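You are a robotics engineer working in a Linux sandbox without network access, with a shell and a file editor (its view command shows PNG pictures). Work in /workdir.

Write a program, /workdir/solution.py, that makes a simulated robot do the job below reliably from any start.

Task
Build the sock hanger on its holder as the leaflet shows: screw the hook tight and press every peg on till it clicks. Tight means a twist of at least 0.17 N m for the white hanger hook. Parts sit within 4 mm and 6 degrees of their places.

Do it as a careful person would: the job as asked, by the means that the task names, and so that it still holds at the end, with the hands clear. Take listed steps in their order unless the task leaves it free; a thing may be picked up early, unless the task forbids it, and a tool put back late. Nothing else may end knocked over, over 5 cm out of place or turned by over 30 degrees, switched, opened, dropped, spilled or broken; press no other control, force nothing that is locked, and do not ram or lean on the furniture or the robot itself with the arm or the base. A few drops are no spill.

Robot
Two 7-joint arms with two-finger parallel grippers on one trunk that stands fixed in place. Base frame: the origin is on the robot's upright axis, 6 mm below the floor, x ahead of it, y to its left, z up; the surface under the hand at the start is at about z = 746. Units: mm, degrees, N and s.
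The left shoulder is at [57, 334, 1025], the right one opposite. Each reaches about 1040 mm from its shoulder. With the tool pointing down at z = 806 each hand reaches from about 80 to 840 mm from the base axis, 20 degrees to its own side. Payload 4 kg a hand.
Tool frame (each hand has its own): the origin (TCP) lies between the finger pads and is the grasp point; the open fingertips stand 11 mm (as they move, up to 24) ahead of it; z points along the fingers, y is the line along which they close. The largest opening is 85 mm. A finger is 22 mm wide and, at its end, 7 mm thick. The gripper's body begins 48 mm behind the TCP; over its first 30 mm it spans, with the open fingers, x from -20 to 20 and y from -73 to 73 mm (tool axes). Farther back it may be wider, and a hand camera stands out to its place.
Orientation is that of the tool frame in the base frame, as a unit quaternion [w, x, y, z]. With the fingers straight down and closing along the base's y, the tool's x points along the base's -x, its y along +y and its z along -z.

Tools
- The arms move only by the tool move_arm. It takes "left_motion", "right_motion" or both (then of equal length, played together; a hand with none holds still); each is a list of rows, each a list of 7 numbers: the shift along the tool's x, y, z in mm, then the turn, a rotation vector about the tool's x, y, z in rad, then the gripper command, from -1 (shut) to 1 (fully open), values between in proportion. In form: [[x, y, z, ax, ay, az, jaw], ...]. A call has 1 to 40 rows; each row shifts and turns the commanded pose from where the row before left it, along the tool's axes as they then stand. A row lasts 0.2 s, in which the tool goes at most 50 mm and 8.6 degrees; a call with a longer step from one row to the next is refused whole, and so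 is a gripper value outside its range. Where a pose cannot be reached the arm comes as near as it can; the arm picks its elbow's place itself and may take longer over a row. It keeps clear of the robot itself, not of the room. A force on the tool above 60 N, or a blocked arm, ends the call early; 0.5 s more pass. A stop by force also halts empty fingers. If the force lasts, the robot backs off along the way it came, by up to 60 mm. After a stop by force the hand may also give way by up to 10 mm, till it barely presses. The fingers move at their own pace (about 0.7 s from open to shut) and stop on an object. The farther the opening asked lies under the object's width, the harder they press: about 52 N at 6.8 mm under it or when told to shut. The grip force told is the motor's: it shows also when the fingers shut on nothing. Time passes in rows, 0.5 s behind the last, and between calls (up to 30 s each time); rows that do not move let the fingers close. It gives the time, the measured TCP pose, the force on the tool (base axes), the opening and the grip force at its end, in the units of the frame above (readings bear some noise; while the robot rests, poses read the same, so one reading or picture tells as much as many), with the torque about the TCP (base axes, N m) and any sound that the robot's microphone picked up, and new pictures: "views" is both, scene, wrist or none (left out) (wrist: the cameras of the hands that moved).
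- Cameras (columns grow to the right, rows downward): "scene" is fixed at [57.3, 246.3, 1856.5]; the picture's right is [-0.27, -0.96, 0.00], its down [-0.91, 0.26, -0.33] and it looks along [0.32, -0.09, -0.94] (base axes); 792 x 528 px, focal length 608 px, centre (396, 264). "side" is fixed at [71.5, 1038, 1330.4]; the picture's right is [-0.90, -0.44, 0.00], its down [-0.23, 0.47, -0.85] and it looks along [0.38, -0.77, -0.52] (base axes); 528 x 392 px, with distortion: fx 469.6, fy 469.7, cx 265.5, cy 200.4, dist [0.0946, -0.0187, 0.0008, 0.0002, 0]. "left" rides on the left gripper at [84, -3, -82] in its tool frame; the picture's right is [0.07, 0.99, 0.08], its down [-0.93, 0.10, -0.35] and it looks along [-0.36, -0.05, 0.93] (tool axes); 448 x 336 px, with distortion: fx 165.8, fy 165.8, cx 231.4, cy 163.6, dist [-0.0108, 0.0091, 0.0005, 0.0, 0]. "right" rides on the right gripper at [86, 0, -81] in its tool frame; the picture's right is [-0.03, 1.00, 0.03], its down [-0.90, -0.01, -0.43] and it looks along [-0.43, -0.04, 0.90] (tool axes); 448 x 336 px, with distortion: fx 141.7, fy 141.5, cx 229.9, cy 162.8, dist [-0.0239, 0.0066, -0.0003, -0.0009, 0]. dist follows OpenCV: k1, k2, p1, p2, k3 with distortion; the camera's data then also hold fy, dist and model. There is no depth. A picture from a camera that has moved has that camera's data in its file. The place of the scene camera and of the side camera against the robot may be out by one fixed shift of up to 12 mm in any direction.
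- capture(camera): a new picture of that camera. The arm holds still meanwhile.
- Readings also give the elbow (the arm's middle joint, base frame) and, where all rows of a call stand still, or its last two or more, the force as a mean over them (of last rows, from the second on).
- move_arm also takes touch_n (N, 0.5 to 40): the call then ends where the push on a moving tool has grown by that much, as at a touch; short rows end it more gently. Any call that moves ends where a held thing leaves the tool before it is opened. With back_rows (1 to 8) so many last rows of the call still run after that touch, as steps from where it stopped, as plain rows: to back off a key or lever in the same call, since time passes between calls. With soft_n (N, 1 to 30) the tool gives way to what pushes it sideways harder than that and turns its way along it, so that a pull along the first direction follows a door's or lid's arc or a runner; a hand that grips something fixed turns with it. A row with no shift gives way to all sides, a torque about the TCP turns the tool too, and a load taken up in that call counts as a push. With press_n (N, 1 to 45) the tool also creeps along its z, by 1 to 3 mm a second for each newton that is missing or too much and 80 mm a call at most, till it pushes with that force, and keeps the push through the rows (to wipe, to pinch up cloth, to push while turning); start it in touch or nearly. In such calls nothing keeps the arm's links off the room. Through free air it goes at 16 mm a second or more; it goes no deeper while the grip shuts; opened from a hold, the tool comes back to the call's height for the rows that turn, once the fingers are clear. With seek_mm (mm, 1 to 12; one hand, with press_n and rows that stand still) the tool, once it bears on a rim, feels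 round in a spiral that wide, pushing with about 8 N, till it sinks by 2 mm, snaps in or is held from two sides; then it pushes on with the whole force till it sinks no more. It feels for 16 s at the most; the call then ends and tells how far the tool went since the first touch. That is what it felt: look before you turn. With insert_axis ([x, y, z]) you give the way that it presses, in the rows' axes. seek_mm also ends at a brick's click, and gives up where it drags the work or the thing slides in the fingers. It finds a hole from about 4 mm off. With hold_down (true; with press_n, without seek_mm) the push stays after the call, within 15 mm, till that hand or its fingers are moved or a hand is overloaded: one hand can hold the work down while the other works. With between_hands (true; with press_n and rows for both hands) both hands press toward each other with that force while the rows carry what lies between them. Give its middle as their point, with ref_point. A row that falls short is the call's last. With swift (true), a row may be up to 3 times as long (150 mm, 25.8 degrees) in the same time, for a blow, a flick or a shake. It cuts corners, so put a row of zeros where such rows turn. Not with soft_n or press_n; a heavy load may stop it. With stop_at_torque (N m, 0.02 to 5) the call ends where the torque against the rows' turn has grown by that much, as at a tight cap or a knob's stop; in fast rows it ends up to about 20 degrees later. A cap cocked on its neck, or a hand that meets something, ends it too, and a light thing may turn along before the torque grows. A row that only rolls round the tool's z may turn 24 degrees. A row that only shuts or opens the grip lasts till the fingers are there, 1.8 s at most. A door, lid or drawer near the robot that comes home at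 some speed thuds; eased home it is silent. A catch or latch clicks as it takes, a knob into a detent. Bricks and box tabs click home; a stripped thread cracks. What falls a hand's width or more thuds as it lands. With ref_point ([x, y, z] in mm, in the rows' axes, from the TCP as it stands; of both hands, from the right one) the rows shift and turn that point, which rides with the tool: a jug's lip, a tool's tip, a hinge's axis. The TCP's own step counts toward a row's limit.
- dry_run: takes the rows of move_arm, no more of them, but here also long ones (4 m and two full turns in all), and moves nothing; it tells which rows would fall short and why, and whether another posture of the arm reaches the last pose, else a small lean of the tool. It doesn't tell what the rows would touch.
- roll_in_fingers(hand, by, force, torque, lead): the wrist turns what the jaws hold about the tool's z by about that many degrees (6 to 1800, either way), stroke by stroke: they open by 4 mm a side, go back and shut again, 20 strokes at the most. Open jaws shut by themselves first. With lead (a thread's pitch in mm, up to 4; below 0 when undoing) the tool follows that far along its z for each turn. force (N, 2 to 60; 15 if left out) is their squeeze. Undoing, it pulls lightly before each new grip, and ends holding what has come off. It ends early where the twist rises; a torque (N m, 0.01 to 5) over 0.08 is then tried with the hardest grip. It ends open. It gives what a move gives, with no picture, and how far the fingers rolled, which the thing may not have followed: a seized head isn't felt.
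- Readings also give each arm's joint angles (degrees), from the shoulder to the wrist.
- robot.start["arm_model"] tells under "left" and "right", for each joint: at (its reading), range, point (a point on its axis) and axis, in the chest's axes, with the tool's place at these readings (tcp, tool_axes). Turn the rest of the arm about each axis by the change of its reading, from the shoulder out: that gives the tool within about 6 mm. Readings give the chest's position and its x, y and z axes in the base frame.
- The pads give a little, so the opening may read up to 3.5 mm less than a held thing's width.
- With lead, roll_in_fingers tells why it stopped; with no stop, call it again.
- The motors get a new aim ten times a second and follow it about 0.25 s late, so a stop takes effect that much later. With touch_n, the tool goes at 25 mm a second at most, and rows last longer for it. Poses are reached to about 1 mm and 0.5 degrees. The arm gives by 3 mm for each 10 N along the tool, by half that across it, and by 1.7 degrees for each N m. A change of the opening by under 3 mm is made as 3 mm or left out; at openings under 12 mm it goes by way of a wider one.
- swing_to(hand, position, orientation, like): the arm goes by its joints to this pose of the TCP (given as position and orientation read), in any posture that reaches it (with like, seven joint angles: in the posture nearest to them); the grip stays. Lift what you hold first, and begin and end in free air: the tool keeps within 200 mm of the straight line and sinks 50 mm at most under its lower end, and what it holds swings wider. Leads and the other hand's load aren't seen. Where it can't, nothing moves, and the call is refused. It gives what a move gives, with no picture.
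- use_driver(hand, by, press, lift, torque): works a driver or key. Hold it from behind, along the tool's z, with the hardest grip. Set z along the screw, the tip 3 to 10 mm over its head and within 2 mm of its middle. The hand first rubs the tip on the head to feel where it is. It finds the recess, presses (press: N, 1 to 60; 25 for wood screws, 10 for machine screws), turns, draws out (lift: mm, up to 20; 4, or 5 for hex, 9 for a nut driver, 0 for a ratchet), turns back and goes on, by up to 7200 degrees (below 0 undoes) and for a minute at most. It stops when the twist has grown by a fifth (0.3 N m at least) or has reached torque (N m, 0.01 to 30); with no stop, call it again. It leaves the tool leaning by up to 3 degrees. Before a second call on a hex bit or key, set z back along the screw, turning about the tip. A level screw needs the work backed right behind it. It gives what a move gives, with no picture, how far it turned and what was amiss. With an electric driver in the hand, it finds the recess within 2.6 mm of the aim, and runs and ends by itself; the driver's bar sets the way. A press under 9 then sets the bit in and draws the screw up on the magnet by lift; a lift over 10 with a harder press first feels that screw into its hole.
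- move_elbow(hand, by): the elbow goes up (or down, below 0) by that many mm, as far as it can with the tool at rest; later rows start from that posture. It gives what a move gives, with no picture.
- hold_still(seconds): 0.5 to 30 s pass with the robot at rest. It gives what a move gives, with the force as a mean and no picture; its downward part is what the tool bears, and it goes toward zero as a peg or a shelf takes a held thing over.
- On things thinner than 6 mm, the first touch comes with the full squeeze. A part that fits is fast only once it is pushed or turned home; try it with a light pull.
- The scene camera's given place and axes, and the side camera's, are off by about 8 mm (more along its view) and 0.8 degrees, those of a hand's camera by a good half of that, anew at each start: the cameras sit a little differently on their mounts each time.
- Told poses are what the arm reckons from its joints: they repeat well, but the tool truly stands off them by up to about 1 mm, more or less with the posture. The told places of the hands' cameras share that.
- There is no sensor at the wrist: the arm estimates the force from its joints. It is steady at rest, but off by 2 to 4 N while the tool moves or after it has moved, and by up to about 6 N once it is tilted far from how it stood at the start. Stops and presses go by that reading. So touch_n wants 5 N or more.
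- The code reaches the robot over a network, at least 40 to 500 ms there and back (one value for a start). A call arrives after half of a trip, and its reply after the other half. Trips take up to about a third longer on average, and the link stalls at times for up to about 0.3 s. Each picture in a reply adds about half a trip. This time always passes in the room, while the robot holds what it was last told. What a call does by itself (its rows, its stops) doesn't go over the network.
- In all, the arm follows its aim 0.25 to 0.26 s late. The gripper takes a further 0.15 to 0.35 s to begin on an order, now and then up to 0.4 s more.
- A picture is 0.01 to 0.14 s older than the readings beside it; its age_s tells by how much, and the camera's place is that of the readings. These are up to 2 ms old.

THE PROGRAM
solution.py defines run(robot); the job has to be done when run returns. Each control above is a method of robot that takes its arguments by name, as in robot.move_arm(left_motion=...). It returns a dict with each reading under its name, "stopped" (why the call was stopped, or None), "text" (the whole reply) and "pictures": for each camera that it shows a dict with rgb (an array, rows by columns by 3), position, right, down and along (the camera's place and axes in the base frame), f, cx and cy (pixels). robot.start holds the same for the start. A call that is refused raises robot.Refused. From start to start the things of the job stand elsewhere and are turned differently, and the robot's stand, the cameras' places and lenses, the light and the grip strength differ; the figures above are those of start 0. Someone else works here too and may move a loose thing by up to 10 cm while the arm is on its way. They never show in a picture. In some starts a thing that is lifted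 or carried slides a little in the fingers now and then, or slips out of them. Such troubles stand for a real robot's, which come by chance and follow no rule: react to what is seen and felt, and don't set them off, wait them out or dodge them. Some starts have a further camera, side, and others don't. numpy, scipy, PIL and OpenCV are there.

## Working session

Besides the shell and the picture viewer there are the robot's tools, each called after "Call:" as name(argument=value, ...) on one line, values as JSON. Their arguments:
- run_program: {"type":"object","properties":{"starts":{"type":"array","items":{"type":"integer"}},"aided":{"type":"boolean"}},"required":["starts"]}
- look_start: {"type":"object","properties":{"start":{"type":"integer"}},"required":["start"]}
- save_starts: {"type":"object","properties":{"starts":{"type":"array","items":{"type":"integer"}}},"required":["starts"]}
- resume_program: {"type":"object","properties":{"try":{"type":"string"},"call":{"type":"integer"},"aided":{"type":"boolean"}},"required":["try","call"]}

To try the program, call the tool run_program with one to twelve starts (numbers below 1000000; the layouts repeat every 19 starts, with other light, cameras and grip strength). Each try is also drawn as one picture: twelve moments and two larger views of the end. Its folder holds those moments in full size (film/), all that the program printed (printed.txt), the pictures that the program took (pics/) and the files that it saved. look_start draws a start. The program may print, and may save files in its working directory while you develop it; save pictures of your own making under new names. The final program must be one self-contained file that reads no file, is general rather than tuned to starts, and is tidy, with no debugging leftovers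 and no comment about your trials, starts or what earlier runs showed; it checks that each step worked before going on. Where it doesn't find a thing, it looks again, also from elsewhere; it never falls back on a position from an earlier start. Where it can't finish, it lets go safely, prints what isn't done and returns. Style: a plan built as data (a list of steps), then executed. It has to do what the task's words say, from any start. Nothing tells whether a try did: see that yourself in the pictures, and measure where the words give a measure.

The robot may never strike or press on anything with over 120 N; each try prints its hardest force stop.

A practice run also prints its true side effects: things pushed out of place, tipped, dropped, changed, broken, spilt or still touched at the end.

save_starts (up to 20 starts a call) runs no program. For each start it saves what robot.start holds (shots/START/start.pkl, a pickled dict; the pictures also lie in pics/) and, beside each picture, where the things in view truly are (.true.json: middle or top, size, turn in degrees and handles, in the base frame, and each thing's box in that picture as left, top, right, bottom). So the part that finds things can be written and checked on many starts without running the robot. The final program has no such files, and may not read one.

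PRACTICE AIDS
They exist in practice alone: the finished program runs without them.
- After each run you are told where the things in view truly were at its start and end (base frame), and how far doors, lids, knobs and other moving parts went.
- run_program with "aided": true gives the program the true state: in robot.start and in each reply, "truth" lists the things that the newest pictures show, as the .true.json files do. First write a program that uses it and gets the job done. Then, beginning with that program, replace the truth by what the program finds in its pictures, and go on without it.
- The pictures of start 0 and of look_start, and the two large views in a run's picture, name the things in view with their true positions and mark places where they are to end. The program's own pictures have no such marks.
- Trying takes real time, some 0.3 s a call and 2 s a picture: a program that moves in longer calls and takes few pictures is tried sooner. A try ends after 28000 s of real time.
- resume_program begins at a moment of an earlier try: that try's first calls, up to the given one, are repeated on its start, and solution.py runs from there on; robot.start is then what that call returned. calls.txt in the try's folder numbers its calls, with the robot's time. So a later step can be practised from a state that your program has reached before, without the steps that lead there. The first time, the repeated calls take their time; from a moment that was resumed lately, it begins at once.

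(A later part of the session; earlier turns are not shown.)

```bash
cd /workdir && cat src/25_shapes.py src/30_pic.py
```

```text
# ---------------------------------------------------------------- shapes, as unions of convex solids

def box(x0, x1, y0, y1, z0, z1):
    return np.array(list(itertools.product((x0, x1), (y0, y1), (z0, z1))), float)


def circle(radius, z, count=16, x=0.0):
    angles = np.arange(count) * 2 * np.pi / count
    return np.c_[x + radius * np.cos(angles), radius * np.sin(angles), np.full(count, z)]


def drum(radius, z0, z1, count=16, x=0.0):
    return np.vstack([circle(radius, z0, count, x), circle(radius, z1, count, x)])


def placed(pose, solids):
    return [apply(pose, solid) for solid in solids]


def thinned(points, cell):
    return points[np.unique(np.round(points / cell).astype(int), axis=0, return_index=True)[1]]


def scattered(points, count):
    """Some of the points that lie far apart, beginning with the first."""
    chosen = [points[0]]
    while len(chosen) < count:
        chosen.append(points[cKDTree(chosen).query(points)[0].argmax()])
    return np.array(chosen)


class Shape:
    def __init__(self, solids, scale=1.0, grain=3.0):
        self.solids, self.grain = [scale * solid for solid in solids], grain
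        self.corners = np.vstack(self.solids)
        self.middle = (self.corners.min(0) + self.corners.max(0)) / 2
        self.radius = np.linalg.norm(self.corners - self.middle, axis=1).max()

    @cached_property
    def planes(self):
        return [np.unique(ConvexHull(solid).equations.round(5), axis=0) for solid in self.solids]

    def distance(self, points):
        """About how far each point lies outside the shape."""
        return np.min([(points @ planes[:, :3].T + planes[:, 3]).max(1) for planes in self.planes], 0)

    @cached_property
    def skin(self):
        points = [self.corners]
        for solid in self.solids:
            for a, b, c in solid[ConvexHull(solid).simplices]:
                u, v = np.meshgrid(*(np.linspace(0, 1, int(np.linalg.norm(end - a) / self.grain) + 2) for end in (b, c)))
                points.append((a + u[..., None] * (b - a) + v[..., None] * (c - a))[u + v <= 1])
        return thinned(np.vstack(points), self.grain)

    @cached_property
    def bulk(self):
        ranges = (np.arange(low + 0.5, high, self.grain / 2) for low, high in zip(self.corners.min(0), self.corners.max(0)))
        grid = np.stack(np.meshgrid(*ranges), -1).reshape(-1, 3)
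        return grid[self.distance(grid) < 0]

    @cached_property
    def core(self):
        """Points well inside and far apart, the first in the thickest place."""
        depth = -self.distance(self.bulk)
        return scattered(np.vstack([self.bulk[depth.argmax()], self.bulk[depth > min(0.2 * depth.max(), 2.5) + 0.1]]), 20)

    @cached_property
    def rests(self):
        """Poses in which the shape may lie on the plane z = 0."""
        faces, centre = ConvexHull(self.corners).equations, self.bulk.mean(0)
        around = np.vstack([circle(1, 0, 4), -Z, circle(1, 0, 12)])
        depths, downs = -(faces[:, :3] @ centre + faces[:, 3]), []
        for way in np.roll(around, np.ptp(self.corners, axis=0).argmax() + 1, axis=1):
            face = faces[(faces[:, :3] @ way / depths).argmax(), :3]
            if all(angle_between(face, down) > 20 for down in downs):
                downs.append(face)
        poses = [turn(unit(np.cross(down + 1e-4 * Y, -Z)) * angle_between(down, -Z)) for down in downs]
        return [shift(z=-apply(pose, self.corners)[:, 2].min()) @ pose for pose in poses]


def finger_tip(gap):
    """How far the fingertips stand ahead of the TCP."""
    return np.sqrt(57.5 ** 2 - (gap / 2 - 5.7) ** 2) - 33


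@lru_cache(maxsize=None)
def gripper(gap):
    tip, pad = finger_tip(gap), gap / 2
    knuckle = box(-14, 14, pad, pad + 32, tip - 56, tip - 47)
    finger = [box(-11, 11, pad, pad + 8, tip - 38, tip),
              np.vstack([box(-11, 11, pad, pad + 14, tip - 38, tip - 20), knuckle]),
              np.vstack([knuckle, box(-20, 20, pad, pad + 14, tip - 50, tip - 39), box(-20, 20, 6, 64 + gap / 9, -92, -60)])]
    return Shape(finger + [solid * [1, -1, 1] for solid in finger]
                 + [drum(41, -150, -63, 12), box(62, 106, -24, 24, -122, -72), drum(47, -330, -150, 12),
                    box(0, 82, -47, 47, -205, -145)], grain=10)


class Kit:
    """The hanger's parts and its holder at the size seen. The holder's origin is the middle of the hub's top."""

    HUB_RADIUS, POST_RADIUS, BASE_RADIUS, BASE_TOP, TABLE = 41.0, 120.3, 133.0, -106.8, -117.2
    PINS, RING_HEIGHT, RING_RADIUS, WIRE = (78.3, 124.8), 79.8, 26.5, 4.3

    def __init__(self, scale):
        self.scale = scale
        self.stand = Shape([drum(self.BASE_RADIUS, self.TABLE, self.BASE_TOP, 72), drum(22, self.BASE_TOP, -25)]
                           + [apply(turn(60 * k * Z), drum(5.1, self.BASE_TOP, -23.3, x=self.POST_RADIUS)) for k in range(6)], scale, 4)
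        self.hub = Shape([drum(self.HUB_RADIUS, -25, 0, 48), drum(7.3, 0, 16)], scale)
        self.arm = Shape([box(0, 7.9, -7.2, 7.2, 0, 22), box(7.9, 134.8, -4, 4, 0, 12.5),
                          np.vstack([box(7.9, 24, -4, 4, 0, 22), box(48, 49, -4, 4, 0, 12.5)])]
                         + [drum(2.6, 12.5, 21.1, 12, x) for x in self.PINS], scale)
        wings = [np.vstack([box(7.5, 10.5, -17.8, -6.8, -35, -34.7), box(0, 5.6, -17.8, -6.8, -62.1, -62)]) * [side, 1, 1]
                 for side in (1, -1)]
        self.peg = Shape([np.vstack([drum(6.5, -15.3, -1.3, 20), circle(5.2, 0, 20)]), box(-2.6, 2.6, -13.7, 0, -8, -2.9),
                          box(-1.8, 1.8, -13.7, -10.9, -62, -8),
                          np.vstack([box(-5.6, 5.6, -17.8, -6.8, -62.1, -62), box(-3, 3, -17.8, -6.8, -89, -88)])]
                         + wings, scale)
        self.hook = Shape([drum(37, 0, 3.1, 36), np.vstack([drum(14.3, 3.1, 19, 20), circle(5.8, 25, 20)])]
                          + self._wire(), scale)
        self.rack = Shape([box(-73.3, 73.3, -47, 47, 0, 23)], scale, 5)
        self.hub_face = scale * self._hub_face()

    def _wire(self):
        angles = np.radians(np.linspace(-119, 101, 12))
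        ring = self.RING_RADIUS * np.c_[np.sin(angles), 0 * angles, np.cos(angles)] + self.RING_HEIGHT * Z
        line = np.vstack([24 * Z, 45.7 * Z, ring])
        section = circle(self.WIRE, 0, 10)
        loops = [point + section[:, :1] * np.cross(Y, way) + section[:, 1:2] * Y
                 for point, way in zip(line, unit(np.gradient(line, axis=0)))]
        return [np.vstack(pair) for pair in zip(loops, loops[1:])]

    def _hub_face(self):
        mouth = np.arcsin(4.7 / self.HUB_RADIUS)
        rim = np.linspace(mouth, np.pi / 3 - mouth, 9)
        slot = [(27, -4.7, 0), (27, -7.8, 0), (18, -7.8, 0), (18, 7.8, 0), (27, 7.8, 0), (27, 4.7, 0)]
        sixth = np.vstack([slot, self.HUB_RADIUS * np.c_[np.cos(rim), np.sin(rim), 0 * rim]])
        return np.vstack([apply(turn(60 * k * Z), sixth) for k in range(6)])

    def arm_seat(self, slot):
        """An arm's place against the hub."""
        return turn(60 * slot * Z) @ shift(18.6 * self.scale, 0, -22.3 * self.scale)

    def rack_places(self):
        """For each hole of a rack, the two ways in which a peg may stand there."""
        return [[upright(self.scale * np.array([x, y, 92.5]), yaw) @ shift(y=12.3 * self.scale) for yaw in (0, 180)]
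                for x in (-53, 0, 53) for y in (-26.5, 26.5)]

    def peg_seat(self, pin):
        """A peg's place against its arm."""
        return shift(self.PINS[pin] * self.scale, 0, 27.8 * self.scale)


class Seat:
    """A part's place on the thing that takes it."""

    def __init__(self, parent, offset):
        self.parent, self.offset, self.clicked = parent, offset, False

    @property
    def pose(self):
        return self.parent.pose @ self.offset


class Thing:
    """A shape of some colour at a pose; `seat` is where on the hanger it has been fitted."""

    def __init__(self, name, shape, colour, pose):
        self.name, self.shape, self.colour, self.pose, self.seat = name, shape, colour, pose, None

    @property
    def solids(self):
        return placed(self.pose, self.shape.solids)

    @property
    def middle(self):
        return apply(self.pose, self.shape.middle)

    def sits_in(self, seat):
        off, askew = apart(self.pose, seat.pose)
        return off < 11 and askew < 15 if self.name == "hook" else off < 4 and askew < 6

    def overlaps(self, other):
        return any(a.shape.distance(apply(inverse(a.pose) @ b.pose, b.shape.core)).min() < 0 for a, b in ((self, other), (other, self)))


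# ---------------------------------------------------------------- pictures

HUES = {"teal": (180, 32, 0.24), "yellow": (45, 25, 0.38), "pink": (343, 31, 0.26), "wood": (22, 24, 0.32),
        "warm": (10, 55, 0.28)}


def ramp(value, low, high):
    return np.clip((value - low) / (high - low), 0, 1)


def sample(image, uv):
    """The image at pixel places of any array shape."""
    flat = np.asarray(uv, np.float32).reshape(-1, 2)
    grid = np.resize(flat, (len(flat) // 1024 + 1, 1024, 2))
    out = cv2.remap(image, grid[..., 0], grid[..., 1], cv2.INTER_LINEAR, borderMode=cv2.BORDER_REPLICATE)
    return out.reshape((-1,) + image.shape[2:])[:len(flat)].reshape(uv.shape[:-1] + image.shape[2:])


class Shot:
    """One picture with its camera; `fix` corrects the camera's told place."""

    def __init__(self, picture, name, fix):
        self.name, self.tool, self.robot, self.woods = name, None, [], []
        left, _, right = np.linalg.svd(np.c_[picture["right"], picture["down"], picture["along"]])
        self.told = frame(picture["position"], left @ right)
        self.pose = self.told @ fix
        self.focal = np.array([picture["f"], picture.get("fy", picture["f"])])
        self.centre = np.array([picture["cx"], picture["cy"]]) - 0.5
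        self.dist = np.array(picture.get("dist", np.zeros(5)), float)
        self.size = np.array(picture["rgb"].shape[1::-1])
        self.rgb = self._balanced(np.asarray(picture["rgb"], np.float32))
        self._paints = {}

    @staticmethod
    def _balanced(rgb):
        pixels = rgb[::3, ::3].reshape(-1, 3)
        pixels = pixels[(pixels.min(1) > 50) & (pixels.max(1) < 250)]
        tints = np.log(pixels) - np.log(pixels).mean(1, keepdims=True)
        cast = np.zeros(3, np.float32)
        for width in (0.22, 0.15, 0.1):
            greys = tints[np.linalg.norm(tints - cast, axis=1) < width]
            cast = np.median(greys, 0) if len(greys) > 100 else cast
        return rgb * np.exp(-cast)

    def paint(self, colour):
        """How well each pixel fits a colour, from 0 to 1."""
        if colour not in self._paints:
            self._paints[colour] = self._paint(colour).astype(np.float32)
        return self._paints[colour]

    def _paint(self, colour):
        rgb = cv2.GaussianBlur(self.rgb, (0, 0), 0.5)
        hue, sat, val = cv2.split(cv2.cvtColor(rgb, cv2.COLOR_RGB2HSV))
        if colour == "black":
            return ramp(val, 75, 35)
        if colour == "white":
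            return ramp(sat, 0.34, 0.2) * ramp(val, 40, 90)
        if colour == "plastic":
            warmth = (rgb @ [0.5, 0.5, -1]) / (val + 60)
            grey = self.paint("white") > 0.5
            table = grey & (cv2.blur(warmth, (5, 5)) < np.percentile(warmth[grey], 30) + 0.07)
            light, warm = (self._over_table(image, table) for image in (np.log(val + 20), warmth))
            return self.paint("white") * ramp(warm, 0.18, 0.13) * np.maximum(ramp(light, 0.06, 0.2), ramp(warm, 0.01, 0.03))
        middle, width, least = HUES[colour]
        fit = ramp(np.abs(wrap(hue - middle)), width + 4, width - 4) * ramp(sat, least - 0.1, least + 0.1) * ramp(sat * val, 8, 20)
        if colour in ("yellow", "pink"):
            fit *= self._over_wood((rgb[..., 1] - rgb[..., 2]) / (rgb[..., 0] + 40) - 0.2, 1 if colour == "yellow" else -1)
        return fit

    def _over_table(self, image, table):
        """By how much the image exceeds the table's pixels round each pixel."""
        nearest = ndimage.distance_transform_edt(~table[4::8, 4::8], return_distances=False, return_indices=True)
        ground = ndimage.median_filter(cv2.blur(image, (3, 3))[4::8, 4::8][tuple(nearest)], 15)
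        return image - cv2.resize(ground, tuple(self.size))

    def _over_wood(self, yellowness, way):
        """How clearly each pixel is more yellow (way 1) or less (way -1) than the wood that lies behind it."""
        level = np.full(yellowness.shape, -0.12 if way > 0 else 0.0)
        for solids in self.woods:
            patch = heights(self, solids) > 0
            wooden = patch & (self.paint("warm") > 0.5)
            if wooden.sum() > 50:
                level[ndimage.binary_dilation(patch, iterations=3)] = max(np.percentile(way * yellowness[wooden], 55), 0)
        return ramp(way * yellowness - level, 0.02, 0.09)

    def pixels(self, local):
        x, y = np.moveaxis(np.clip(local[..., :2] / np.maximum(local[..., 2:], 1.0), -3, 3), -1, 0)
        k1, k2, p1, p2, k3 = self.dist
        r2 = np.minimum(x * x + y * y, (((self.size / 2 + 40) / self.focal) ** 2).sum())
        bulge = 1 + r2 * (k1 + r2 * (k2 + r2 * k3))
        bent = np.stack([x * bulge + 2 * p1 * x * y + p2 * (r2 + 2 * x * x),
                         y * bulge + 2 * p2 * x * y + p1 * (r2 + 2 * y * y)], -1)
        return bent * self.focal + self.centre

    def local(self, points):
        return (points - self.pose[:3, 3]) @ self.pose[:3, :3]

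    def project(self, points):
        return self.pixels(self.local(points))

    def shows(self, uv, margin=2.0):
        return ((uv > margin) & (uv < self.size - 1 - margin)).all(-1)

    def rays(self, uv):
        uv = np.asarray(uv, float)
        local = np.concatenate([(uv - self.centre) / self.focal, np.ones(uv.shape[:-1] + (1,))], -1)
        for _ in range(8):
            local[..., :2] += (uv - self.pixels(local)) / self.focal
        return unit(local @ self.pose[:3, :3].T)

    def on_level(self, uv, height):
        rays, eye = self.rays(uv), self.pose[:3, 3]
        return eye + rays * (height - eye[2]) / np.minimum(rays[..., 2:], -1e-3)
```

```bash
cd /workdir && cat src/40_fit.py src/50_holder.py src/55_leaflet.py
```

```text
# ---------------------------------------------------------------- fitting shapes to pictures

FINE = 3


def contour(shot, local, fine):
    return cv2.convexHull(np.round(((shot.pixels(local) + 0.5) * fine - 0.5) * 16).astype(np.int32))


def cover(shot, solids):
    """Mask of convex solids, FINE times finer than the picture."""
    mask = np.zeros(shot.size[::-1] * FINE, np.uint8)
    for local in map(shot.local, solids):
        if local[:, 2].min() > 5:
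            cv2.fillConvexPoly(mask, contour(shot, local, FINE), 1, shift=4)
    return mask


def heights(shot, solids):
    """A screen: for each pixel the top of the highest solid there, which may hide all that is lower; else zero."""
    image = np.zeros(shot.size[::-1], np.float32)
    for solid in sorted(solids, key=lambda points: points[:, 2].max()):
        local = shot.local(solid)
        if local[:, 2].mean() > 10:
            cv2.fillConvexPoly(image, contour(shot, local, 1), solid[:, 2].max(), shift=4)
    return image


def lookup(image, uv, fine=1):
    cells = np.clip(((uv + 0.5) * fine).astype(int), 0, np.array(image.shape[::-1]) - 1)
    return image[cells[..., 1], cells[..., 0]]


def trace(shot, loop, pitch=1.5):
    """Points evenly spaced in the picture along a closed loop, with their outward normals there."""
    loop = np.vstack([loop, loop[:1]])
    uv = shot.project(loop)
    way = np.r_[0, np.cumsum(np.linalg.norm(np.diff(uv, axis=0), axis=1) + 1e-9)]
    at = np.arange(pitch / 2, way[-1], pitch)
    edge = np.searchsorted(way, at) - 1
    step = loop[edge + 1] - loop[edge]
    points = loop[edge] + step * ((at - way[edge]) / np.diff(way)[edge])[:, None]
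    along = unit(shot.project(points + 0.01 * step) - shot.project(points))
    sense = np.sign((uv[:-1, 0] * uv[1:, 1] - uv[1:, 0] * uv[:-1, 1]).sum())
    return points, sense * along[:, ::-1] * [1, -1]


def outline(shot, solids):
    """Points and normals of the outline of a union of convex solids."""
    traces = [trace(shot, solid[cv2.convexHull(shot.project(solid).astype(np.float32), returnPoints=False)[:, 0]])
              for solid in solids]
    points, normals = (np.vstack(part) for part in zip(*traces))
    uv, own = shot.project(points), cover(shot, solids)
    keep = lookup(own, uv + normals, FINE) + lookup(own, uv + 2.5 * normals, FINE) == 0
    return points[keep], normals[keep]


def in_sight(shot, points, normals, screen):
    """Those outline points that nothing in the screen hides."""
    local = shot.local(points)
    uv = shot.pixels(local)
    keep = shot.shows(uv, 4) & (local[:, 2] > 20)
    for reach in (-2.5, 0, 2.5):
        keep &= lookup(screen, uv + reach * normals) < points[:, 2] + 1
    return points[keep], normals[keep]


class Edges:
    """Where the picture's edges of a colour lie along the normals of outline points."""

    STEP = 0.5

    def __init__(self, shot, points, normals, colour, reach):
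        self.shot, self.asked = shot, len(points)
        offsets = np.arange(-reach - 2, reach + 2.01, self.STEP)
        uv = shot.project(points)
        line = uv[:, None] + offsets[:, None] * normals[:, None]
        rgb, paint = sample(shot.rgb, line), sample(shot.paint(colour), line)
        change = np.roll(rgb, 1, 1) - np.roll(rgb, -1, 1)
        light = change.mean(2)
        tint = np.linalg.norm(change - light[..., None], axis=2)
        inside, outside = np.roll(paint, 3, 1), np.roll(paint, -3, 1)
        if colour == "white":
            slope, gate = np.hypot(light, tint), inside * np.where(light > 0, 1.0, 0.5)
        elif colour == "plastic":
            slope, gate = np.hypot(light, 2 * tint), ramp(inside - outside, -0.4, 0.6)
        elif colour == "black":
            slope, gate = np.maximum(-light, 0), ramp(np.roll(rgb.max(2), 3, 1), 140, 90)
        else:
            slope, gate = np.hypot(0.35 * light, tint), ramp(inside - outside, 0.1, 0.6)
        peak = (slope >= np.roll(slope, 1, 1)) & (slope > np.roll(slope, -1, 1)) & (np.abs(offsets) <= reach)
        score = peak * gate * np.sqrt(np.maximum(slope - 3, 0)) * (1 - 0.5 * (offsets / reach) ** 2)
        rows = np.flatnonzero(score.max(1, initial=0) > 0.6)
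        best = score[rows].argmax(1)
        around = best[:, None] + np.arange(-2, 3)
        weights = np.maximum(slope[rows[:, None], around] - 0.6 * slope[rows, best][:, None], 0)
        self.offsets = (weights * offsets[around]).sum(1) / weights.sum(1)
        self.points, self.normals = points[rows], normals[rows]
        self.found = uv[rows] + self.offsets[:, None] * self.normals

    def misfit(self, local):
        """Pixels by which the points, given in the camera's frame, stand outside the found edges."""
        return ((self.shot.pixels(local) - self.found) * self.normals).sum(1)


def solve(misfit, values, spreads, width):
    """A robust Gauss-Newton step; `spreads` say how far each value may stray from zero."""
    spreads, errors = np.asarray(spreads, float), misfit(values)
    slopes = np.stack([(misfit(values + step) - errors) * 1e3 for step in np.diag(spreads * 1e-3)], 1)
    strayed, move = values / spreads, np.zeros(len(values))
    for scale in (4, 2, 1, 1, 1):
        weighted = slopes.T / (1 + ((errors + slopes @ move) / (scale * width)) ** 2) ** 2
        move = -np.linalg.solve(weighted @ slopes + np.eye(len(values)), weighted @ errors + strayed)
    return values + move * spreads


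def adjust(features, place, spreads, views, reaches, camera=lambda values, shot: shot.pose):
    """Move a model till its outlines lie on the edges in the (shot, screen) views.

    `place(values)` is the model's pose, `camera(values, shot)` the camera's, and `features(shot, pose)` lists the
    outlines as (points, normals, colour); black ones belong to the hand. Each view may be off a little, and each
    colour may bleed a little. Gives the values and the share of the outlines that found an edge.
    """
    count = len(spreads)
    spreads = np.r_[spreads, [0.35] * 3 * len(views), [0.25] * 3]
    values = np.zeros(len(spreads))
    for reach in reaches:
        pose, found = place(values[:count]), []
        for view, (shot, screen) in enumerate(views):
            shot.pose = camera(values[:count], shot)
            for kind, (points, normals, colour) in enumerate(features(shot, pose)):
                edges = Edges(shot, *((points, normals) if colour == "black" else in_sight(shot, points, normals, screen)),
                              colour, reach)
                found.append((edges, view, kind, None if colour == "black" else apply(np.linalg.inv(pose), edges.points)))

        def misfit(trial):
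            model, offsets, bleeds = place(trial[:count]), trial[count:-3].reshape(-1, 3), trial[-3:]
            eyes = [inverse(camera(trial[:count], shot)) for shot, _ in views]
            return np.concatenate([
                edges.misfit(apply(eyes[view], edges.points if own is None else apply(model, own) + offsets[view])) + bleeds[kind]
                for edges, view, kind, own in found])

        values = solve(misfit, values, spreads, max(0.4, reach / 4))
    return values[:count], (np.abs(misfit(values)) < 0.9).sum() / max(sum(edges.asked for edges, *_ in found), 8)


# ---------------------------------------------------------------- finding the holder

NOMINAL_TABLE = 746.0


def seen(shot, colour, points, screen):
    """The colour's strength at the points, and whether each is in sight."""
    local = shot.local(points)
    uv = shot.pixels(local)
    visible = shot.shows(uv, 1) & (local[..., 2] > 20) & (lookup(screen, uv) < points[..., 2] + 1)
    return sample(shot.paint(colour), uv) * visible, visible


def share_of(colour, points, views):
    """The colour's mean strength over the last axis of the points, in all (shot, screen) views."""
    strength, count = np.sum([seen(shot, colour, points, screen) for shot, screen in views], 0).sum(-1)
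    return strength / np.maximum(count, 0.6 * points.shape[-2])


def grid(x0, x1, y0, y1, z, cell):
    return np.stack(np.meshgrid(np.arange(x0, x1, cell), np.arange(y0, y1, cell), [z]), -1).reshape(-1, 3)


def spot_holder(shots):
    """Roughly where the hub's top is: white above a wooden disc."""
    views = [(shot, heights(shot, shot.robot)) for shot in shots]
    places = grid(200, 950, -650, 650, NOMINAL_TABLE - Kit.TABLE, 8)[:, None]
    disc = share_of("wood", places + np.vstack([circle(r, Kit.BASE_TOP, 12) for r in (85, 112)]), views)
    likely = disc >= min(0.4, disc.max())
    places, disc = places[likely], disc[likely]
    beyond = share_of("wood", places + circle(152, Kit.BASE_TOP, 24), views)
    hub = share_of("white", places + np.vstack([circle(r, 0, 7) for r in (10, 28)]), views)
    score = (disc - beyond) * np.sqrt(hub)
    if score.max() < 0.3:
        raise Trouble("the holder is not in sight")
    return places[score.argmax(), 0]


def hub_edges(shot, pose, kit):
    """The slots and the far rim of the hub's top; the near rim is white on white."""
    points, normals = trace(shot, apply(pose, kit.hub_face), 1.0)
    local, eye = (apply(np.linalg.inv(pose), p)[..., :2] for p in (points, shot.pose[:3, 3]))
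    keep = (np.linalg.norm(local, axis=1) < kit.scale * Kit.HUB_RADIUS - 0.3) | (((eye - local) * local).sum(1) < 0)
    return points[keep], normals[keep], "white"


def stand_edges(shot, pose, kit, solids=None):
    points, normals = outline(shot, placed(pose, kit.stand.solids[:solids]))
    return *in_sight(shot, points, normals, heights(shot, placed(pose, kit.hub.solids))), "wood"


def pad_edges(shot):
    """The outlines of the open fingers' dark pads."""
    across, tip = np.linspace(-11, 11, 9), finger_tip(85.3)
    face = np.vstack([np.c_[across, 0 * across, tip - 2.3 * (across / 11) ** 2], box(-11, 11, 0, 0, tip - 37, tip - 36)])
    pad = np.vstack([face + 42.65 * Y, face + 43.85 * Y])
    points, normals = outline(shot, placed(shot.tool, [pad, pad * [1, -1, 1]]))
    keep = apply(inverse(shot.tool), points)[:, 2] > tip - 33
    return points[keep], normals[keep], "black"


def measure_holder(shots, near):
    """The holder's pose and size and the camera's correction, from one hand's views of it from all sides."""
    kit, pose, fix, views = Kit(1.0), shift(*near), np.eye(4), []

    def stage(features, reaches):
        views[:] = [(shot, heights(shot, shot.robot)) for shot in shots]

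        def place(values):
            return pose @ upright(values[:3], values[3]) @ np.diag([1 + values[4]] * 3 + [1])

        values, share = adjust(lambda shot, at: features(shot, at) + [pad_edges(shot)], place,
                               [15, 15, 15, 3, 0.06, 5, 5, 5, 0.5, 0.5, 0.5], views, reaches,
                               lambda values, shot: shot.told @ fix @ nudge(values[5:]))
        return place(values), fix @ nudge(values[5:]), share

    def spokes(yaw):
        """How well slots and posts are found at this turn of the holder."""
        slots, posts = ([circle(r, z, 6) for r, z in rings] for rings in ([(24, 0), (33, 0), (38, 0)], [(120, -28), (120, -45)]))
        light = sum(sample(shot.rgb, shot.project(apply(pose @ turn(yaw * Z), np.vstack(slots)))).mean() for shot in shots)
        return share_of("wood", apply(pose @ turn(yaw * Z), np.vstack(posts)), views) - light / len(shots) / 150

    pose, fix, _ = stage(lambda shot, at: [stand_edges(shot, at, kit, 1),
                                           (*outline(shot, placed(at, kit.hub.solids[:1])), "white")], [18, 14, 10, 7, 5])
    pose = pose @ turn(max(range(60), key=spokes) * Z)
    pose, fix, share = stage(lambda shot, at: [stand_edges(shot, at, kit), hub_edges(shot, at, kit)], [4, 3, 2, 1.5, 1.5])
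    scale = np.linalg.norm(pose[:3, 0])
    return frame(pose[:3, 3], pose[:3, :3] / scale), scale, fix, share


# ---------------------------------------------------------------- the leaflet

CARD_WIDTH, CARD_HEIGHT = 450.0, 325.0
CARD_FACE = turn(30 * Y) @ frame(axes=np.c_[-Y, Z, -X])


def card_rim(inset):
    across, up = np.linspace(-0.4, 0.4, 6) * CARD_WIDTH, np.linspace(0.15, 0.85, 5) * CARD_HEIGHT
    return np.array([(u, v, 0) for u in across for v in (inset, CARD_HEIGHT - 1.5 * inset)]
                    + [(side * (CARD_WIDTH / 2 - inset), v, 0) for v in up for side in (1, -1)])


def find_leaflet(shots, hub, table):
    """The card that leans on its foot, brighter than all round it, and the frame of its face."""
    views = [(shot, heights(shot, shot.robot)) for shot in shots]
    places, best = grid(hub[0] + 140, hub[0] + 480, hub[1] - 350, hub[1] + 350, table, 14)[:, None], (0.25, None)
    lights = [cv2.morphologyEx(shot.rgb.min(2), cv2.MORPH_CLOSE, np.ones((7, 7))) for shot in shots]
    for yaw in range(-40, 41, 5):
        rims = [places + apply(turn(yaw * Z) @ CARD_FACE, card_rim(inset)) for inset in (22, -22)]
        contrast, count = 0, 0
        for (shot, screen), light in zip(views, lights):
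            inner, outer = map(shot.project, rims)
            visible = shot.shows(inner) & shot.shows(outer) & (lookup(screen, inner) + lookup(screen, outer) == 0)
            contrast = contrast + (visible * np.tanh((sample(light, inner) - sample(light, outer)) / 40)).sum(1)
            count = count + visible.sum(1)
        score = contrast / (count + 10)
        if score.max() > best[0]:
            best = score.max(), upright(places[score.argmax(), 0], yaw)
    if best[1] is None:
        raise Trouble("the leaflet is not in sight")

    def foot(values):
        return best[1] @ upright([*values[:2], 0], values[2]) @ np.diag([1 + values[3]] * 3 + [1])

    sheet = box(-CARD_WIDTH / 2, CARD_WIDTH / 2, 0, CARD_HEIGHT, -1, 0)
    values, _ = adjust(lambda shot, pose: [(*outline(shot, [apply(pose @ CARD_FACE, sheet)]), "white")], foot,
                       [15, 15, 4, 0.06], views, [14, 10, 7, 5, 3])
    strips = [apply(CARD_FACE, (sheet + k * CARD_HEIGHT * Y) / [1, 8, 1]) for k in range(8)]
    shape = Shape(strips + [box(0, 200, -CARD_WIDTH / 2, CARD_WIDTH / 2, 0, 4)], 1 + values[3], 10)
    return Thing("leaflet", shape, "white", foot([*values[:3], 0])), foot(values) @ CARD_FACE




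def peg_colours(shots, face):
    """The inner and the outer pegs' colour in the leaflet's drawing of the finished hanger."""
    across, up = np.meshgrid(np.arange(-108.0, 58), np.arange(20.0, 130))
    panel, votes = apply(face, np.dstack([across, up, 0 * up])), []
    for shot in shots:
        if seen(shot, "white", panel, heights(shot, shot.robot))[1].mean() < 0.98:
            continue
        rgb = sample(shot.rgb, shot.project(panel))
        red, green, blue = np.moveaxis(rgb / np.median(rgb, (0, 1)), 2, 0)
        teal = ramp(green - red, 0.04, 0.12)
        out = np.abs(across - (teal * across).sum() / (teal.sum() + 1))
        pegs = (red - np.minimum(green, blue) > 0.08) & (red > green) & (out > 28) & (out < 76)
        if min(teal.sum(), pegs.sum()) > 250:
            votes.append(np.corrcoef(out[pegs], (green - blue)[pegs])[0, 1])
    if abs(sum(votes)) < 0.3 * (len(votes) + 1):
        raise Trouble("the pegs' colours are not clear on the leaflet")
    return ("pink", "yellow") if sum(votes) > 0 else ("yellow", "pink")
```

```bash
cd /workdir && cat src/60_find.py src/65_bench.py src/70_rig.py
```

```text
# ---------------------------------------------------------------- finding and measuring things

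def strength_at(colour, points, views):
    """The colour's mean strength at each point over the views that show it."""
    strength, count = np.sum([seen(shot, colour, points, screen) for shot, screen in views], 0)
    return (strength + 0.2) / (count + 0.5)


def seeds_of(colour, level, cell, views, vacant):
    """Vacant places on a level at which the views agree on the colour."""
    seeds = []
    for shot, screen in views:
        rows, columns = np.nonzero((shot.paint(colour) > 0.5) & (screen < level))
        spots = shot.on_level(np.c_[columns, rows], level)
        seeds.append(spots[np.linalg.norm(spots - shot.pose[:3, 3], axis=1) < 4 * shot.focal[0]])
    seeds = vacant(thinned(np.vstack(seeds), cell))
    return seeds[strength_at(colour, seeds, views) > 0.45] if len(seeds) else seeds


def guesses(shape, colour, rest, views, vacant):
    """Poses, best first, of a shape resting as given at which its colour is seen within it and not round it."""
    core, skin = apply(rest, shape.core), apply(rest, shape.skin)
    halo = (skin[:, None] + circle(7, 0, 8)).reshape(-1, 3)
    halo = scattered(halo[cKDTree(skin[:, :2]).query(halo[:, :2])[0] > 6], len(core))
    seeds = seeds_of(colour, core[0, 2], np.clip(-0.6 * shape.distance(shape.core[:1])[0], 2.5, 5), views, vacant)
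    turns = spin(Z, np.arange(0, 360, 4))
    seed, way = (index.ravel() for index in np.indices((len(seeds), len(turns))))
    faults = np.zeros(len(seed))
    for number, (inner, outer) in enumerate(zip(core[1:] - core[0], halo - core[0])):
        if not len(seed):
            return
        within, beside = (strength_at(colour, seeds[seed] + (turns @ offset)[way], views) for offset in (inner, outer))
        faults += 1 - within + 0.7 * beside
        keep = np.argsort(faults)[:min((faults < 1.4 + 0.72 * number).sum(), 100000 // (number + 1))]
        seed, way, faults = seed[keep], way[keep], faults[keep]
    middles = seeds[seed] + (turns @ (apply(rest, shape.middle) - core[0]))[way]
    while len(seed):
        yield frame(seeds[seed[0]], turns[way[0]]) @ shift(*-core[0]) @ rest
        keep = (np.linalg.norm(middles - middles[0], axis=1) > 0.4 * shape.radius) | (np.abs(wrap(4 * (way - way[0]))) > 40)
        seed, way, middles = seed[keep], way[keep], middles[keep]


def blobs(colour, levels, cell, views, vacant):
    """Clouds of places at which two or more views agree on the colour, the largest first."""
    points = np.vstack([seeds_of(colour, level, cell, views, vacant) for level in levels])
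    if len(points):
        strength, count = np.sum([seen(shot, colour, points, screen) for shot, screen in views], 0)
        points = points[strength > 0.45 + 0.55 * count]
    if len(points):
        tree = cKDTree(points)
        labels = connected_components(tree.sparse_distance_matrix(tree, 3 * cell, output_type="coo_matrix"))[1]
        yield from (points[labels == label] for label, size in Counter(labels).most_common() if size > 4)


def poses_along(shape, cloud):
    """Poses of a long shape that lies along a cloud of points, either way round and on any side."""
    if cloud is None:
        return []
    own, found = (frame(points.mean(0), axes * np.linalg.det(axes)) for points in (shape.bulk, cloud)
                  for axes in [np.linalg.eigh(np.cov(points.T))[1]])
    return [found @ turn(roll * Z) @ turn(flip * X) @ inverse(own) for flip in (0, 180) for roll in range(0, 360, 45)]


def closest(views, thing, count):
    """The views that show most of a thing."""
    def worth(view):
        shot, screen = view
        sharpness = shot.focal[0] / np.linalg.norm(shot.local(thing.middle))
        return seen(shot, thing.colour, apply(thing.pose, thing.shape.core), screen)[1].mean() ** 2 * sharpness

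    return [view for view in sorted(views, key=worth, reverse=True)[:count] if worth(view) > 0.01]


def refine(thing, views, spreads, reaches, pivot=None):
    """A thing's pose fitted to the views, turning about the pivot's axes, and the share of its outline that fits."""
    if not views:
        return thing.pose, 0.0
    pivot = shift(*thing.middle) if pivot is None else pivot

    def place(values):
        return pivot @ nudge(values) @ inverse(pivot) @ thing.pose

    values, share = adjust(lambda shot, pose: [(*outline(shot, placed(pose, thing.shape.solids)), thing.colour)],
                           place, spreads, views, reaches)
    return place(values), share


def filled(thing, views):
    """The share of a thing's visible bulk that shows its colour."""
    bulk = thing.shape.bulk
    return share_of(thing.colour, apply(thing.pose, bulk[::len(bulk) // 400 | 1]), views) if views else 0.0


def rating(thing, views, spreads, reaches):
    """Fit a supposed thing to the views, and tell from 0 to 1 how surely it is there."""
    views, length = closest(views, thing, 4), thing.pose[:3, np.ptp(thing.shape.corners, axis=0).argmax()]
    thing.pose, share = refine(thing, views, spreads, reaches, upright(thing.middle, heading(length)))
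    return np.sqrt(share * filled(thing, views))
# ---------------------------------------------------------------- what stands on the table

STOCK = [("rack", "warm", 2), ("arm", "teal", 6), ("peg", "yellow", 6), ("peg", "pink", 6), ("hook", "plastic", 1)]
LYING, STANDING, ANYHOW = [4, 4, 0.5, 2, 0.5, 5], [1.5, 1.5, 0.5, 1, 1, 2], [5, 5, 5, 12, 6, 6]
SURE = {"rack": 0.62, "arm": 0.62, "peg": 0.5, "hook": 0.7}


class Bench:
    """The things known to be on the table, and ways to find the others. `leads` are places where things were lost."""

    def __init__(self, holder, scale, shots):
        self.kit = Kit(scale)
        self.table = holder[2, 3] + scale * Kit.TABLE
        self.stand, self.hub = Thing("holder", self.kit.stand, "wood", holder), Thing("hub", self.kit.hub, "white", holder)
        self.leaflet, self.face = find_leaflet(shots, holder[:3, 3], self.table)
        self.things, self.leads, self.used = [self.stand, self.hub, self.leaflet], [], []
        self.seats = {"teal": [Seat(self.hub, self.kit.arm_seat(slot)) for slot in range(6)],
                      "plastic": [Seat(self.hub, upright(8.5 * scale * Z, yaw)) for yaw in range(0, 360, 20)]}

    def named(self, name, colour=None):
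        return [thing for thing in self.things if thing.name == name and colour in (None, thing.colour)]

    def missing(self):
        counts = [(name, colour, count - len(self.named(name, colour))) for name, colour, count in STOCK]
        return [entry for entry in counts if entry[2] > 0]

    def free_seats(self, colour):
        return [seat for seat in self.seats.get(colour, ()) if all(thing.seat is not seat for thing in self.things)]

    def forget(self, thing):
        if thing in self.things:
            self.things.remove(thing)
            self.leads.append(np.minimum(thing.middle, [np.inf, np.inf, self.table + 90]))

    def views(self, shots, *without):
        """Each picture with a screen of the robot and the known things."""
        solids = [solid for thing in self.things if thing not in without for solid in thing.solids]
        for shot in shots:
            shot.woods = [thing.solids for thing in self.named("rack") + [self.stand]]
        return [(shot, heights(shot, shot.robot + solids)) for shot in shots]

    def vacant(self, places):
        """Those places that lie in the work area and off the leaflet."""
        inside = (np.abs(places[:, :2] - self.hub.pose[:2, 3] - [40, 0]) < [400, 660]).all(1) & (places[:, 0] > 170)
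        footprint = cKDTree(apply(self.leaflet.pose, self.leaflet.shape.skin)[:, :2])
        return places[inside & (footprint.query(places[:, :2])[0] > 20)]

    def clearings(self, thing, count):
        """Roomy places for a thing; they lie between places where things lay, and so on the table."""
        used = np.array(self.used)[:, :2]
        places = thinned((used[:, None] + used).reshape(-1, 2) / 2, 30)
        taken = cKDTree(np.vstack([apply(other.pose, other.shape.skin)[:, :2] for other in self.things if other is not thing]))
        beyond = np.linalg.norm(places - self.hub.pose[:2, 3], axis=1) - 160
        worth = np.minimum(np.minimum(taken.query(places)[0], beyond), 170) - np.linalg.norm(np.abs(places) - [500, 250], axis=1) / 5
        return scattered(places[np.argsort(-worth)[:6 * count]], count)

    def _admit(self, tried, ratings, count):
        """Add up to `count` of the supposed things, the surest first."""
        for best in np.argsort(ratings)[::-1]:
            thing = tried[best]
            rivals = [other for other in self.things if other.name == thing.name or thing.name in ("hook", "rack") and not thing.seat]
            if count and ratings[best] > SURE[thing.name] and not any(map(thing.overlaps, rivals)):
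                self.things.append(thing)
                self.used.append(thing.middle)
                count -= 1

    def search(self, name, colour, shots, count):
        """Add things of a kind that lie on the table in their usual way."""
        shape, views = getattr(self.kit, name), self.views(shots)
        rests = [np.eye(4)] + [rest for rest in shape.rests if name == "hook" and abs(rest[2, 0]) > 0.97]
        tried = [Thing(name, shape, colour, pose) for rest in rests if count for pose in
                 itertools.islice(guesses(shape, colour, shift(z=self.table) @ rest, views, self.vacant), 4 + 4 * count)]
        self._admit(tried, [rating(thing, views, LYING, [5, 3, 2, 1.5]) for thing in tried], count)

    def search_rack(self, rack, shots):
        """Add the pegs that stand in a rack's holes."""
        places = [[rack.pose @ way for way in ways] for ways in self.kit.rack_places()]
        for ways in places:
            tried = [Thing(name, self.kit.peg, colour, pose) for name, colour, _ in self.missing() if name == "peg" for pose in ways]
            if tried and not any(map(tried[0].overlaps, self.named("peg"))):
                others = [solid for other in places if other is not ways for solid in placed(other[0], self.kit.peg.solids[2:])]
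                views = [(shot, np.maximum(screen, heights(shot, others))) for shot, screen in self.views(shots)]
                self._admit(tried, [rating(peg, views, STANDING, [2.5, 1.5, 1.5]) for peg in tried], 1)

    def take_stock(self, shots):
        """Look for what is missing where and as such things are laid out."""
        self.search("rack", "warm", shots, 2 - len(self.named("rack")))
        for rack in self.named("rack"):
            self.search_rack(rack, shots)
        for name, colour, count in self.missing():
            if name in ("arm", "hook"):
                self.search(name, colour, shots, count)

    def search_round(self, place, shots):
        """Look in close pictures of a place for missing parts, however they lie, and in the free seats."""
        def near(points):
            return self.vacant(points[np.linalg.norm((points - place)[:, :2], axis=1) < 190])

        for rack in self.named("rack"):
            self.search_rack(rack, shots)
        for name, colour, _ in self.missing():
            shape, views = getattr(self.kit, name), self.views(shots)
            if name in ("arm", "peg"):
                poses = poses_along(shape, next(blobs(colour, self.table + np.arange(3, 140, 4), 3, views, near), None))
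            else:
                poses = [pose for rest in (shape.rests if name == "hook" else [np.eye(4)]) for pose in
                         itertools.islice(guesses(shape, colour, shift(z=self.table) @ rest, views, near), 3)]
            tried = [Thing(name, shape, colour, pose) for pose in poses]
            ratings = [rating(thing, views, ANYHOW, [8, 6, 4, 3, 2, 1.5]) for thing in tried]
            for seat in self.free_seats(colour):
                tried.append(Thing(name, shape, colour, seat.pose))
                ratings.append(rating(tried[-1], views, ANYHOW, [8, 6, 4, 3, 2, 1.5]))
            for thing in tried:
                thing.seat = next((seat for seat in self.free_seats(colour) if thing.sits_in(seat)), None)
            self._admit(tried, ratings, 1)

    def traces(self, shots):
        """Places where the colour of a missing part shows."""
        views, levels = self.views(shots), self.table + np.r_[5, 15, 28, 60, 100, 120]
        return [blob.mean(0) for name, colour, _ in self.missing() if name != "rack"
                for blob in itertools.islice(blobs(colour, levels, 6, views, self.vacant), 2)]

    def forget_moved(self, shot, *held):
        """Forget the loose things whose place on the table is in plain sight and empty."""
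        for thing in [thing for thing in self.things[3:] if not thing.seat and thing.name != "peg" and thing not in held]:
            if np.linalg.norm(shot.local(thing.middle)) < 330 and shot.shows(shot.project(thing.middle), 20):
                strength, visible = seen(shot, thing.colour, apply(thing.pose, thing.shape.core), self.views([shot], thing)[0][1])
                if visible.mean() > 0.6 and strength.sum() < 0.12 * visible.sum():
                    for lost in [thing] + [peg for peg in self.named("peg") if not peg.seat and peg.overlaps(thing)]:
                        self.forget(lost)


# ---------------------------------------------------------------- the robot

OPEN, SHUT = 85.0, 0.0
SIDE = {"left": 1.0, "right": -1.0}
OTHER = {"left": "right", "right": "left"}


class Rig:
    """The robot's controls in terms of poses. `aim` follows each hand's commanded pose."""

    def __init__(self, robot):
        self.robot, self.now = robot, dict(robot.start)
        chest = frame(self.now["chest position"], np.array(self.now["chest axes"]).T)
        self.arms = {hand: Kinematics(self.now["arm_model"][hand], chest) for hand in HANDS}
        self.aim = {hand: self.pose(hand) for hand in HANDS}
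        self.opening = {hand: OPEN for hand in HANDS}
        self.mounts = {hand: [] for hand in HANDS}
        self.fix = {camera: np.eye(4) for camera in HANDS + ("scene", "side")}
        self.sounds = []

    def pose(self, hand):
        w, *xyz = self.now[hand + "_orientation"]
        return frame(self.now[hand + "_position"], Rotation.from_quat([*xyz, w]).as_matrix())

    def joints(self, hand):
        return np.array(self.now[hand + "_joint angles"], float)

    def gap(self, hand):
        return float(np.clip(self.now[hand + "_finger_gap"], SHUT, OPEN))

    def twist(self, hand):
        return self.now[hand + "_ft_torque"][2]

    def force(self, hand):
        return np.array(self.now[hand + "_ft_force"], float)

    def clicked(self):
        return any("snap" in sound or "click" in sound for sound in self.sounds)

    def mount(self, hand):
        """The told place of the hand's camera in the tool's frame."""
        mean = np.mean(self.mounts[hand], 0)
        left, _, right = np.linalg.svd(mean[:3, :3])
        return frame(mean[:3, 3], left @ right)

    def body(self, camera):
        """Solids of the robot that may stand in a camera's view."""
        solids = []
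        for hand in HANDS:
            parts = gripper(round(self.gap(hand))).solids
            solids += placed(self.pose(hand), parts[:7] if hand == camera else parts)
            if hand != camera:
                joints = self.arms[hand].forward(self.joints(hand)[None])[1][0, [0, 1, 3, 5]]
                for a, b in zip(joints, joints[1:]):
                    solids += [box(-45, 45, -45, 45, -45, 45) + point for point in np.linspace(a, b, 6)]
        return solids

    def shot(self, camera, picture):
        shot = Shot(picture, camera, self.fix[camera])
        shot.robot = self.body(camera)
        if camera in HANDS:
            self.mounts[camera].append(inverse(self.pose(camera)) @ shot.told)
            shot.tool = shot.told @ inverse(self.mount(camera))
        return shot

    def capture(self, camera):
        return self.shot(camera, self.robot.capture(camera=camera)["pictures"][camera])

    def _note(self, reply):
        self.now.update(reply)
        self.sounds += [line.lower() for line in reply["text"].splitlines() if line.startswith("heard")]

    def rows(self, hand, poses, step=48.0, angle=8.4):
        jaw, rows = self.opening[hand] / OPEN * 2 - 1, []
        for a, b in zip([self.aim[hand]] + poses, poses):
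            count = max(1, int(np.ceil(np.max(np.divide(apart(a, b), (step, angle))))))
            stops = [between(a, b, share) for share in np.linspace(0, 1, count + 1)]
            for move in (inverse(p) @ q for p, q in zip(stops, stops[1:])):
                rows.append([*move[:3, 3].tolist(), *np.radians(turn_of(move)).tolist(), jaw])
        return rows

    def move(self, hand, poses, step=48.0, angle=8.4, rest=0, **options):
        """Go through the poses in straight lines; tells why the robot stopped, if it did."""
        rows = self.rows(hand, poses + poses[-1:] * rest, step, angle)
        for first in range(0, len(rows), 40):
            self._note(self.robot.move_arm(**{hand + "_motion": rows[first:first + 40]}, **options))
            if self.now["stopped"]:
                break
        reached = self.pose(hand)
        astray = self.now["stopped"] or options or max(apart(reached, poses[-1])) > 1.5
        self.aim[hand] = reached if astray else between(poses[-1], reached, 0.3)
        return self.now["stopped"]

    def stay(self, hand, rows=1, **options):
        return self.move(hand, [self.aim[hand]], rest=rows - 1, **options)

    def grip(self, hand, opening):
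        self.opening[hand] = float(opening)
        return self.stay(hand)

    def swing(self, hand, pose, posture):
        x, y, z, w = Rotation.from_matrix(pose[:3, :3]).as_quat().tolist()
        self._note(self.robot.swing_to(hand=hand, position=pose[:3, 3].tolist(), orientation=[w, x, y, z],
                                       like=posture.tolist()))
        self.aim[hand] = self.pose(hand)
        return self.now["stopped"]
```

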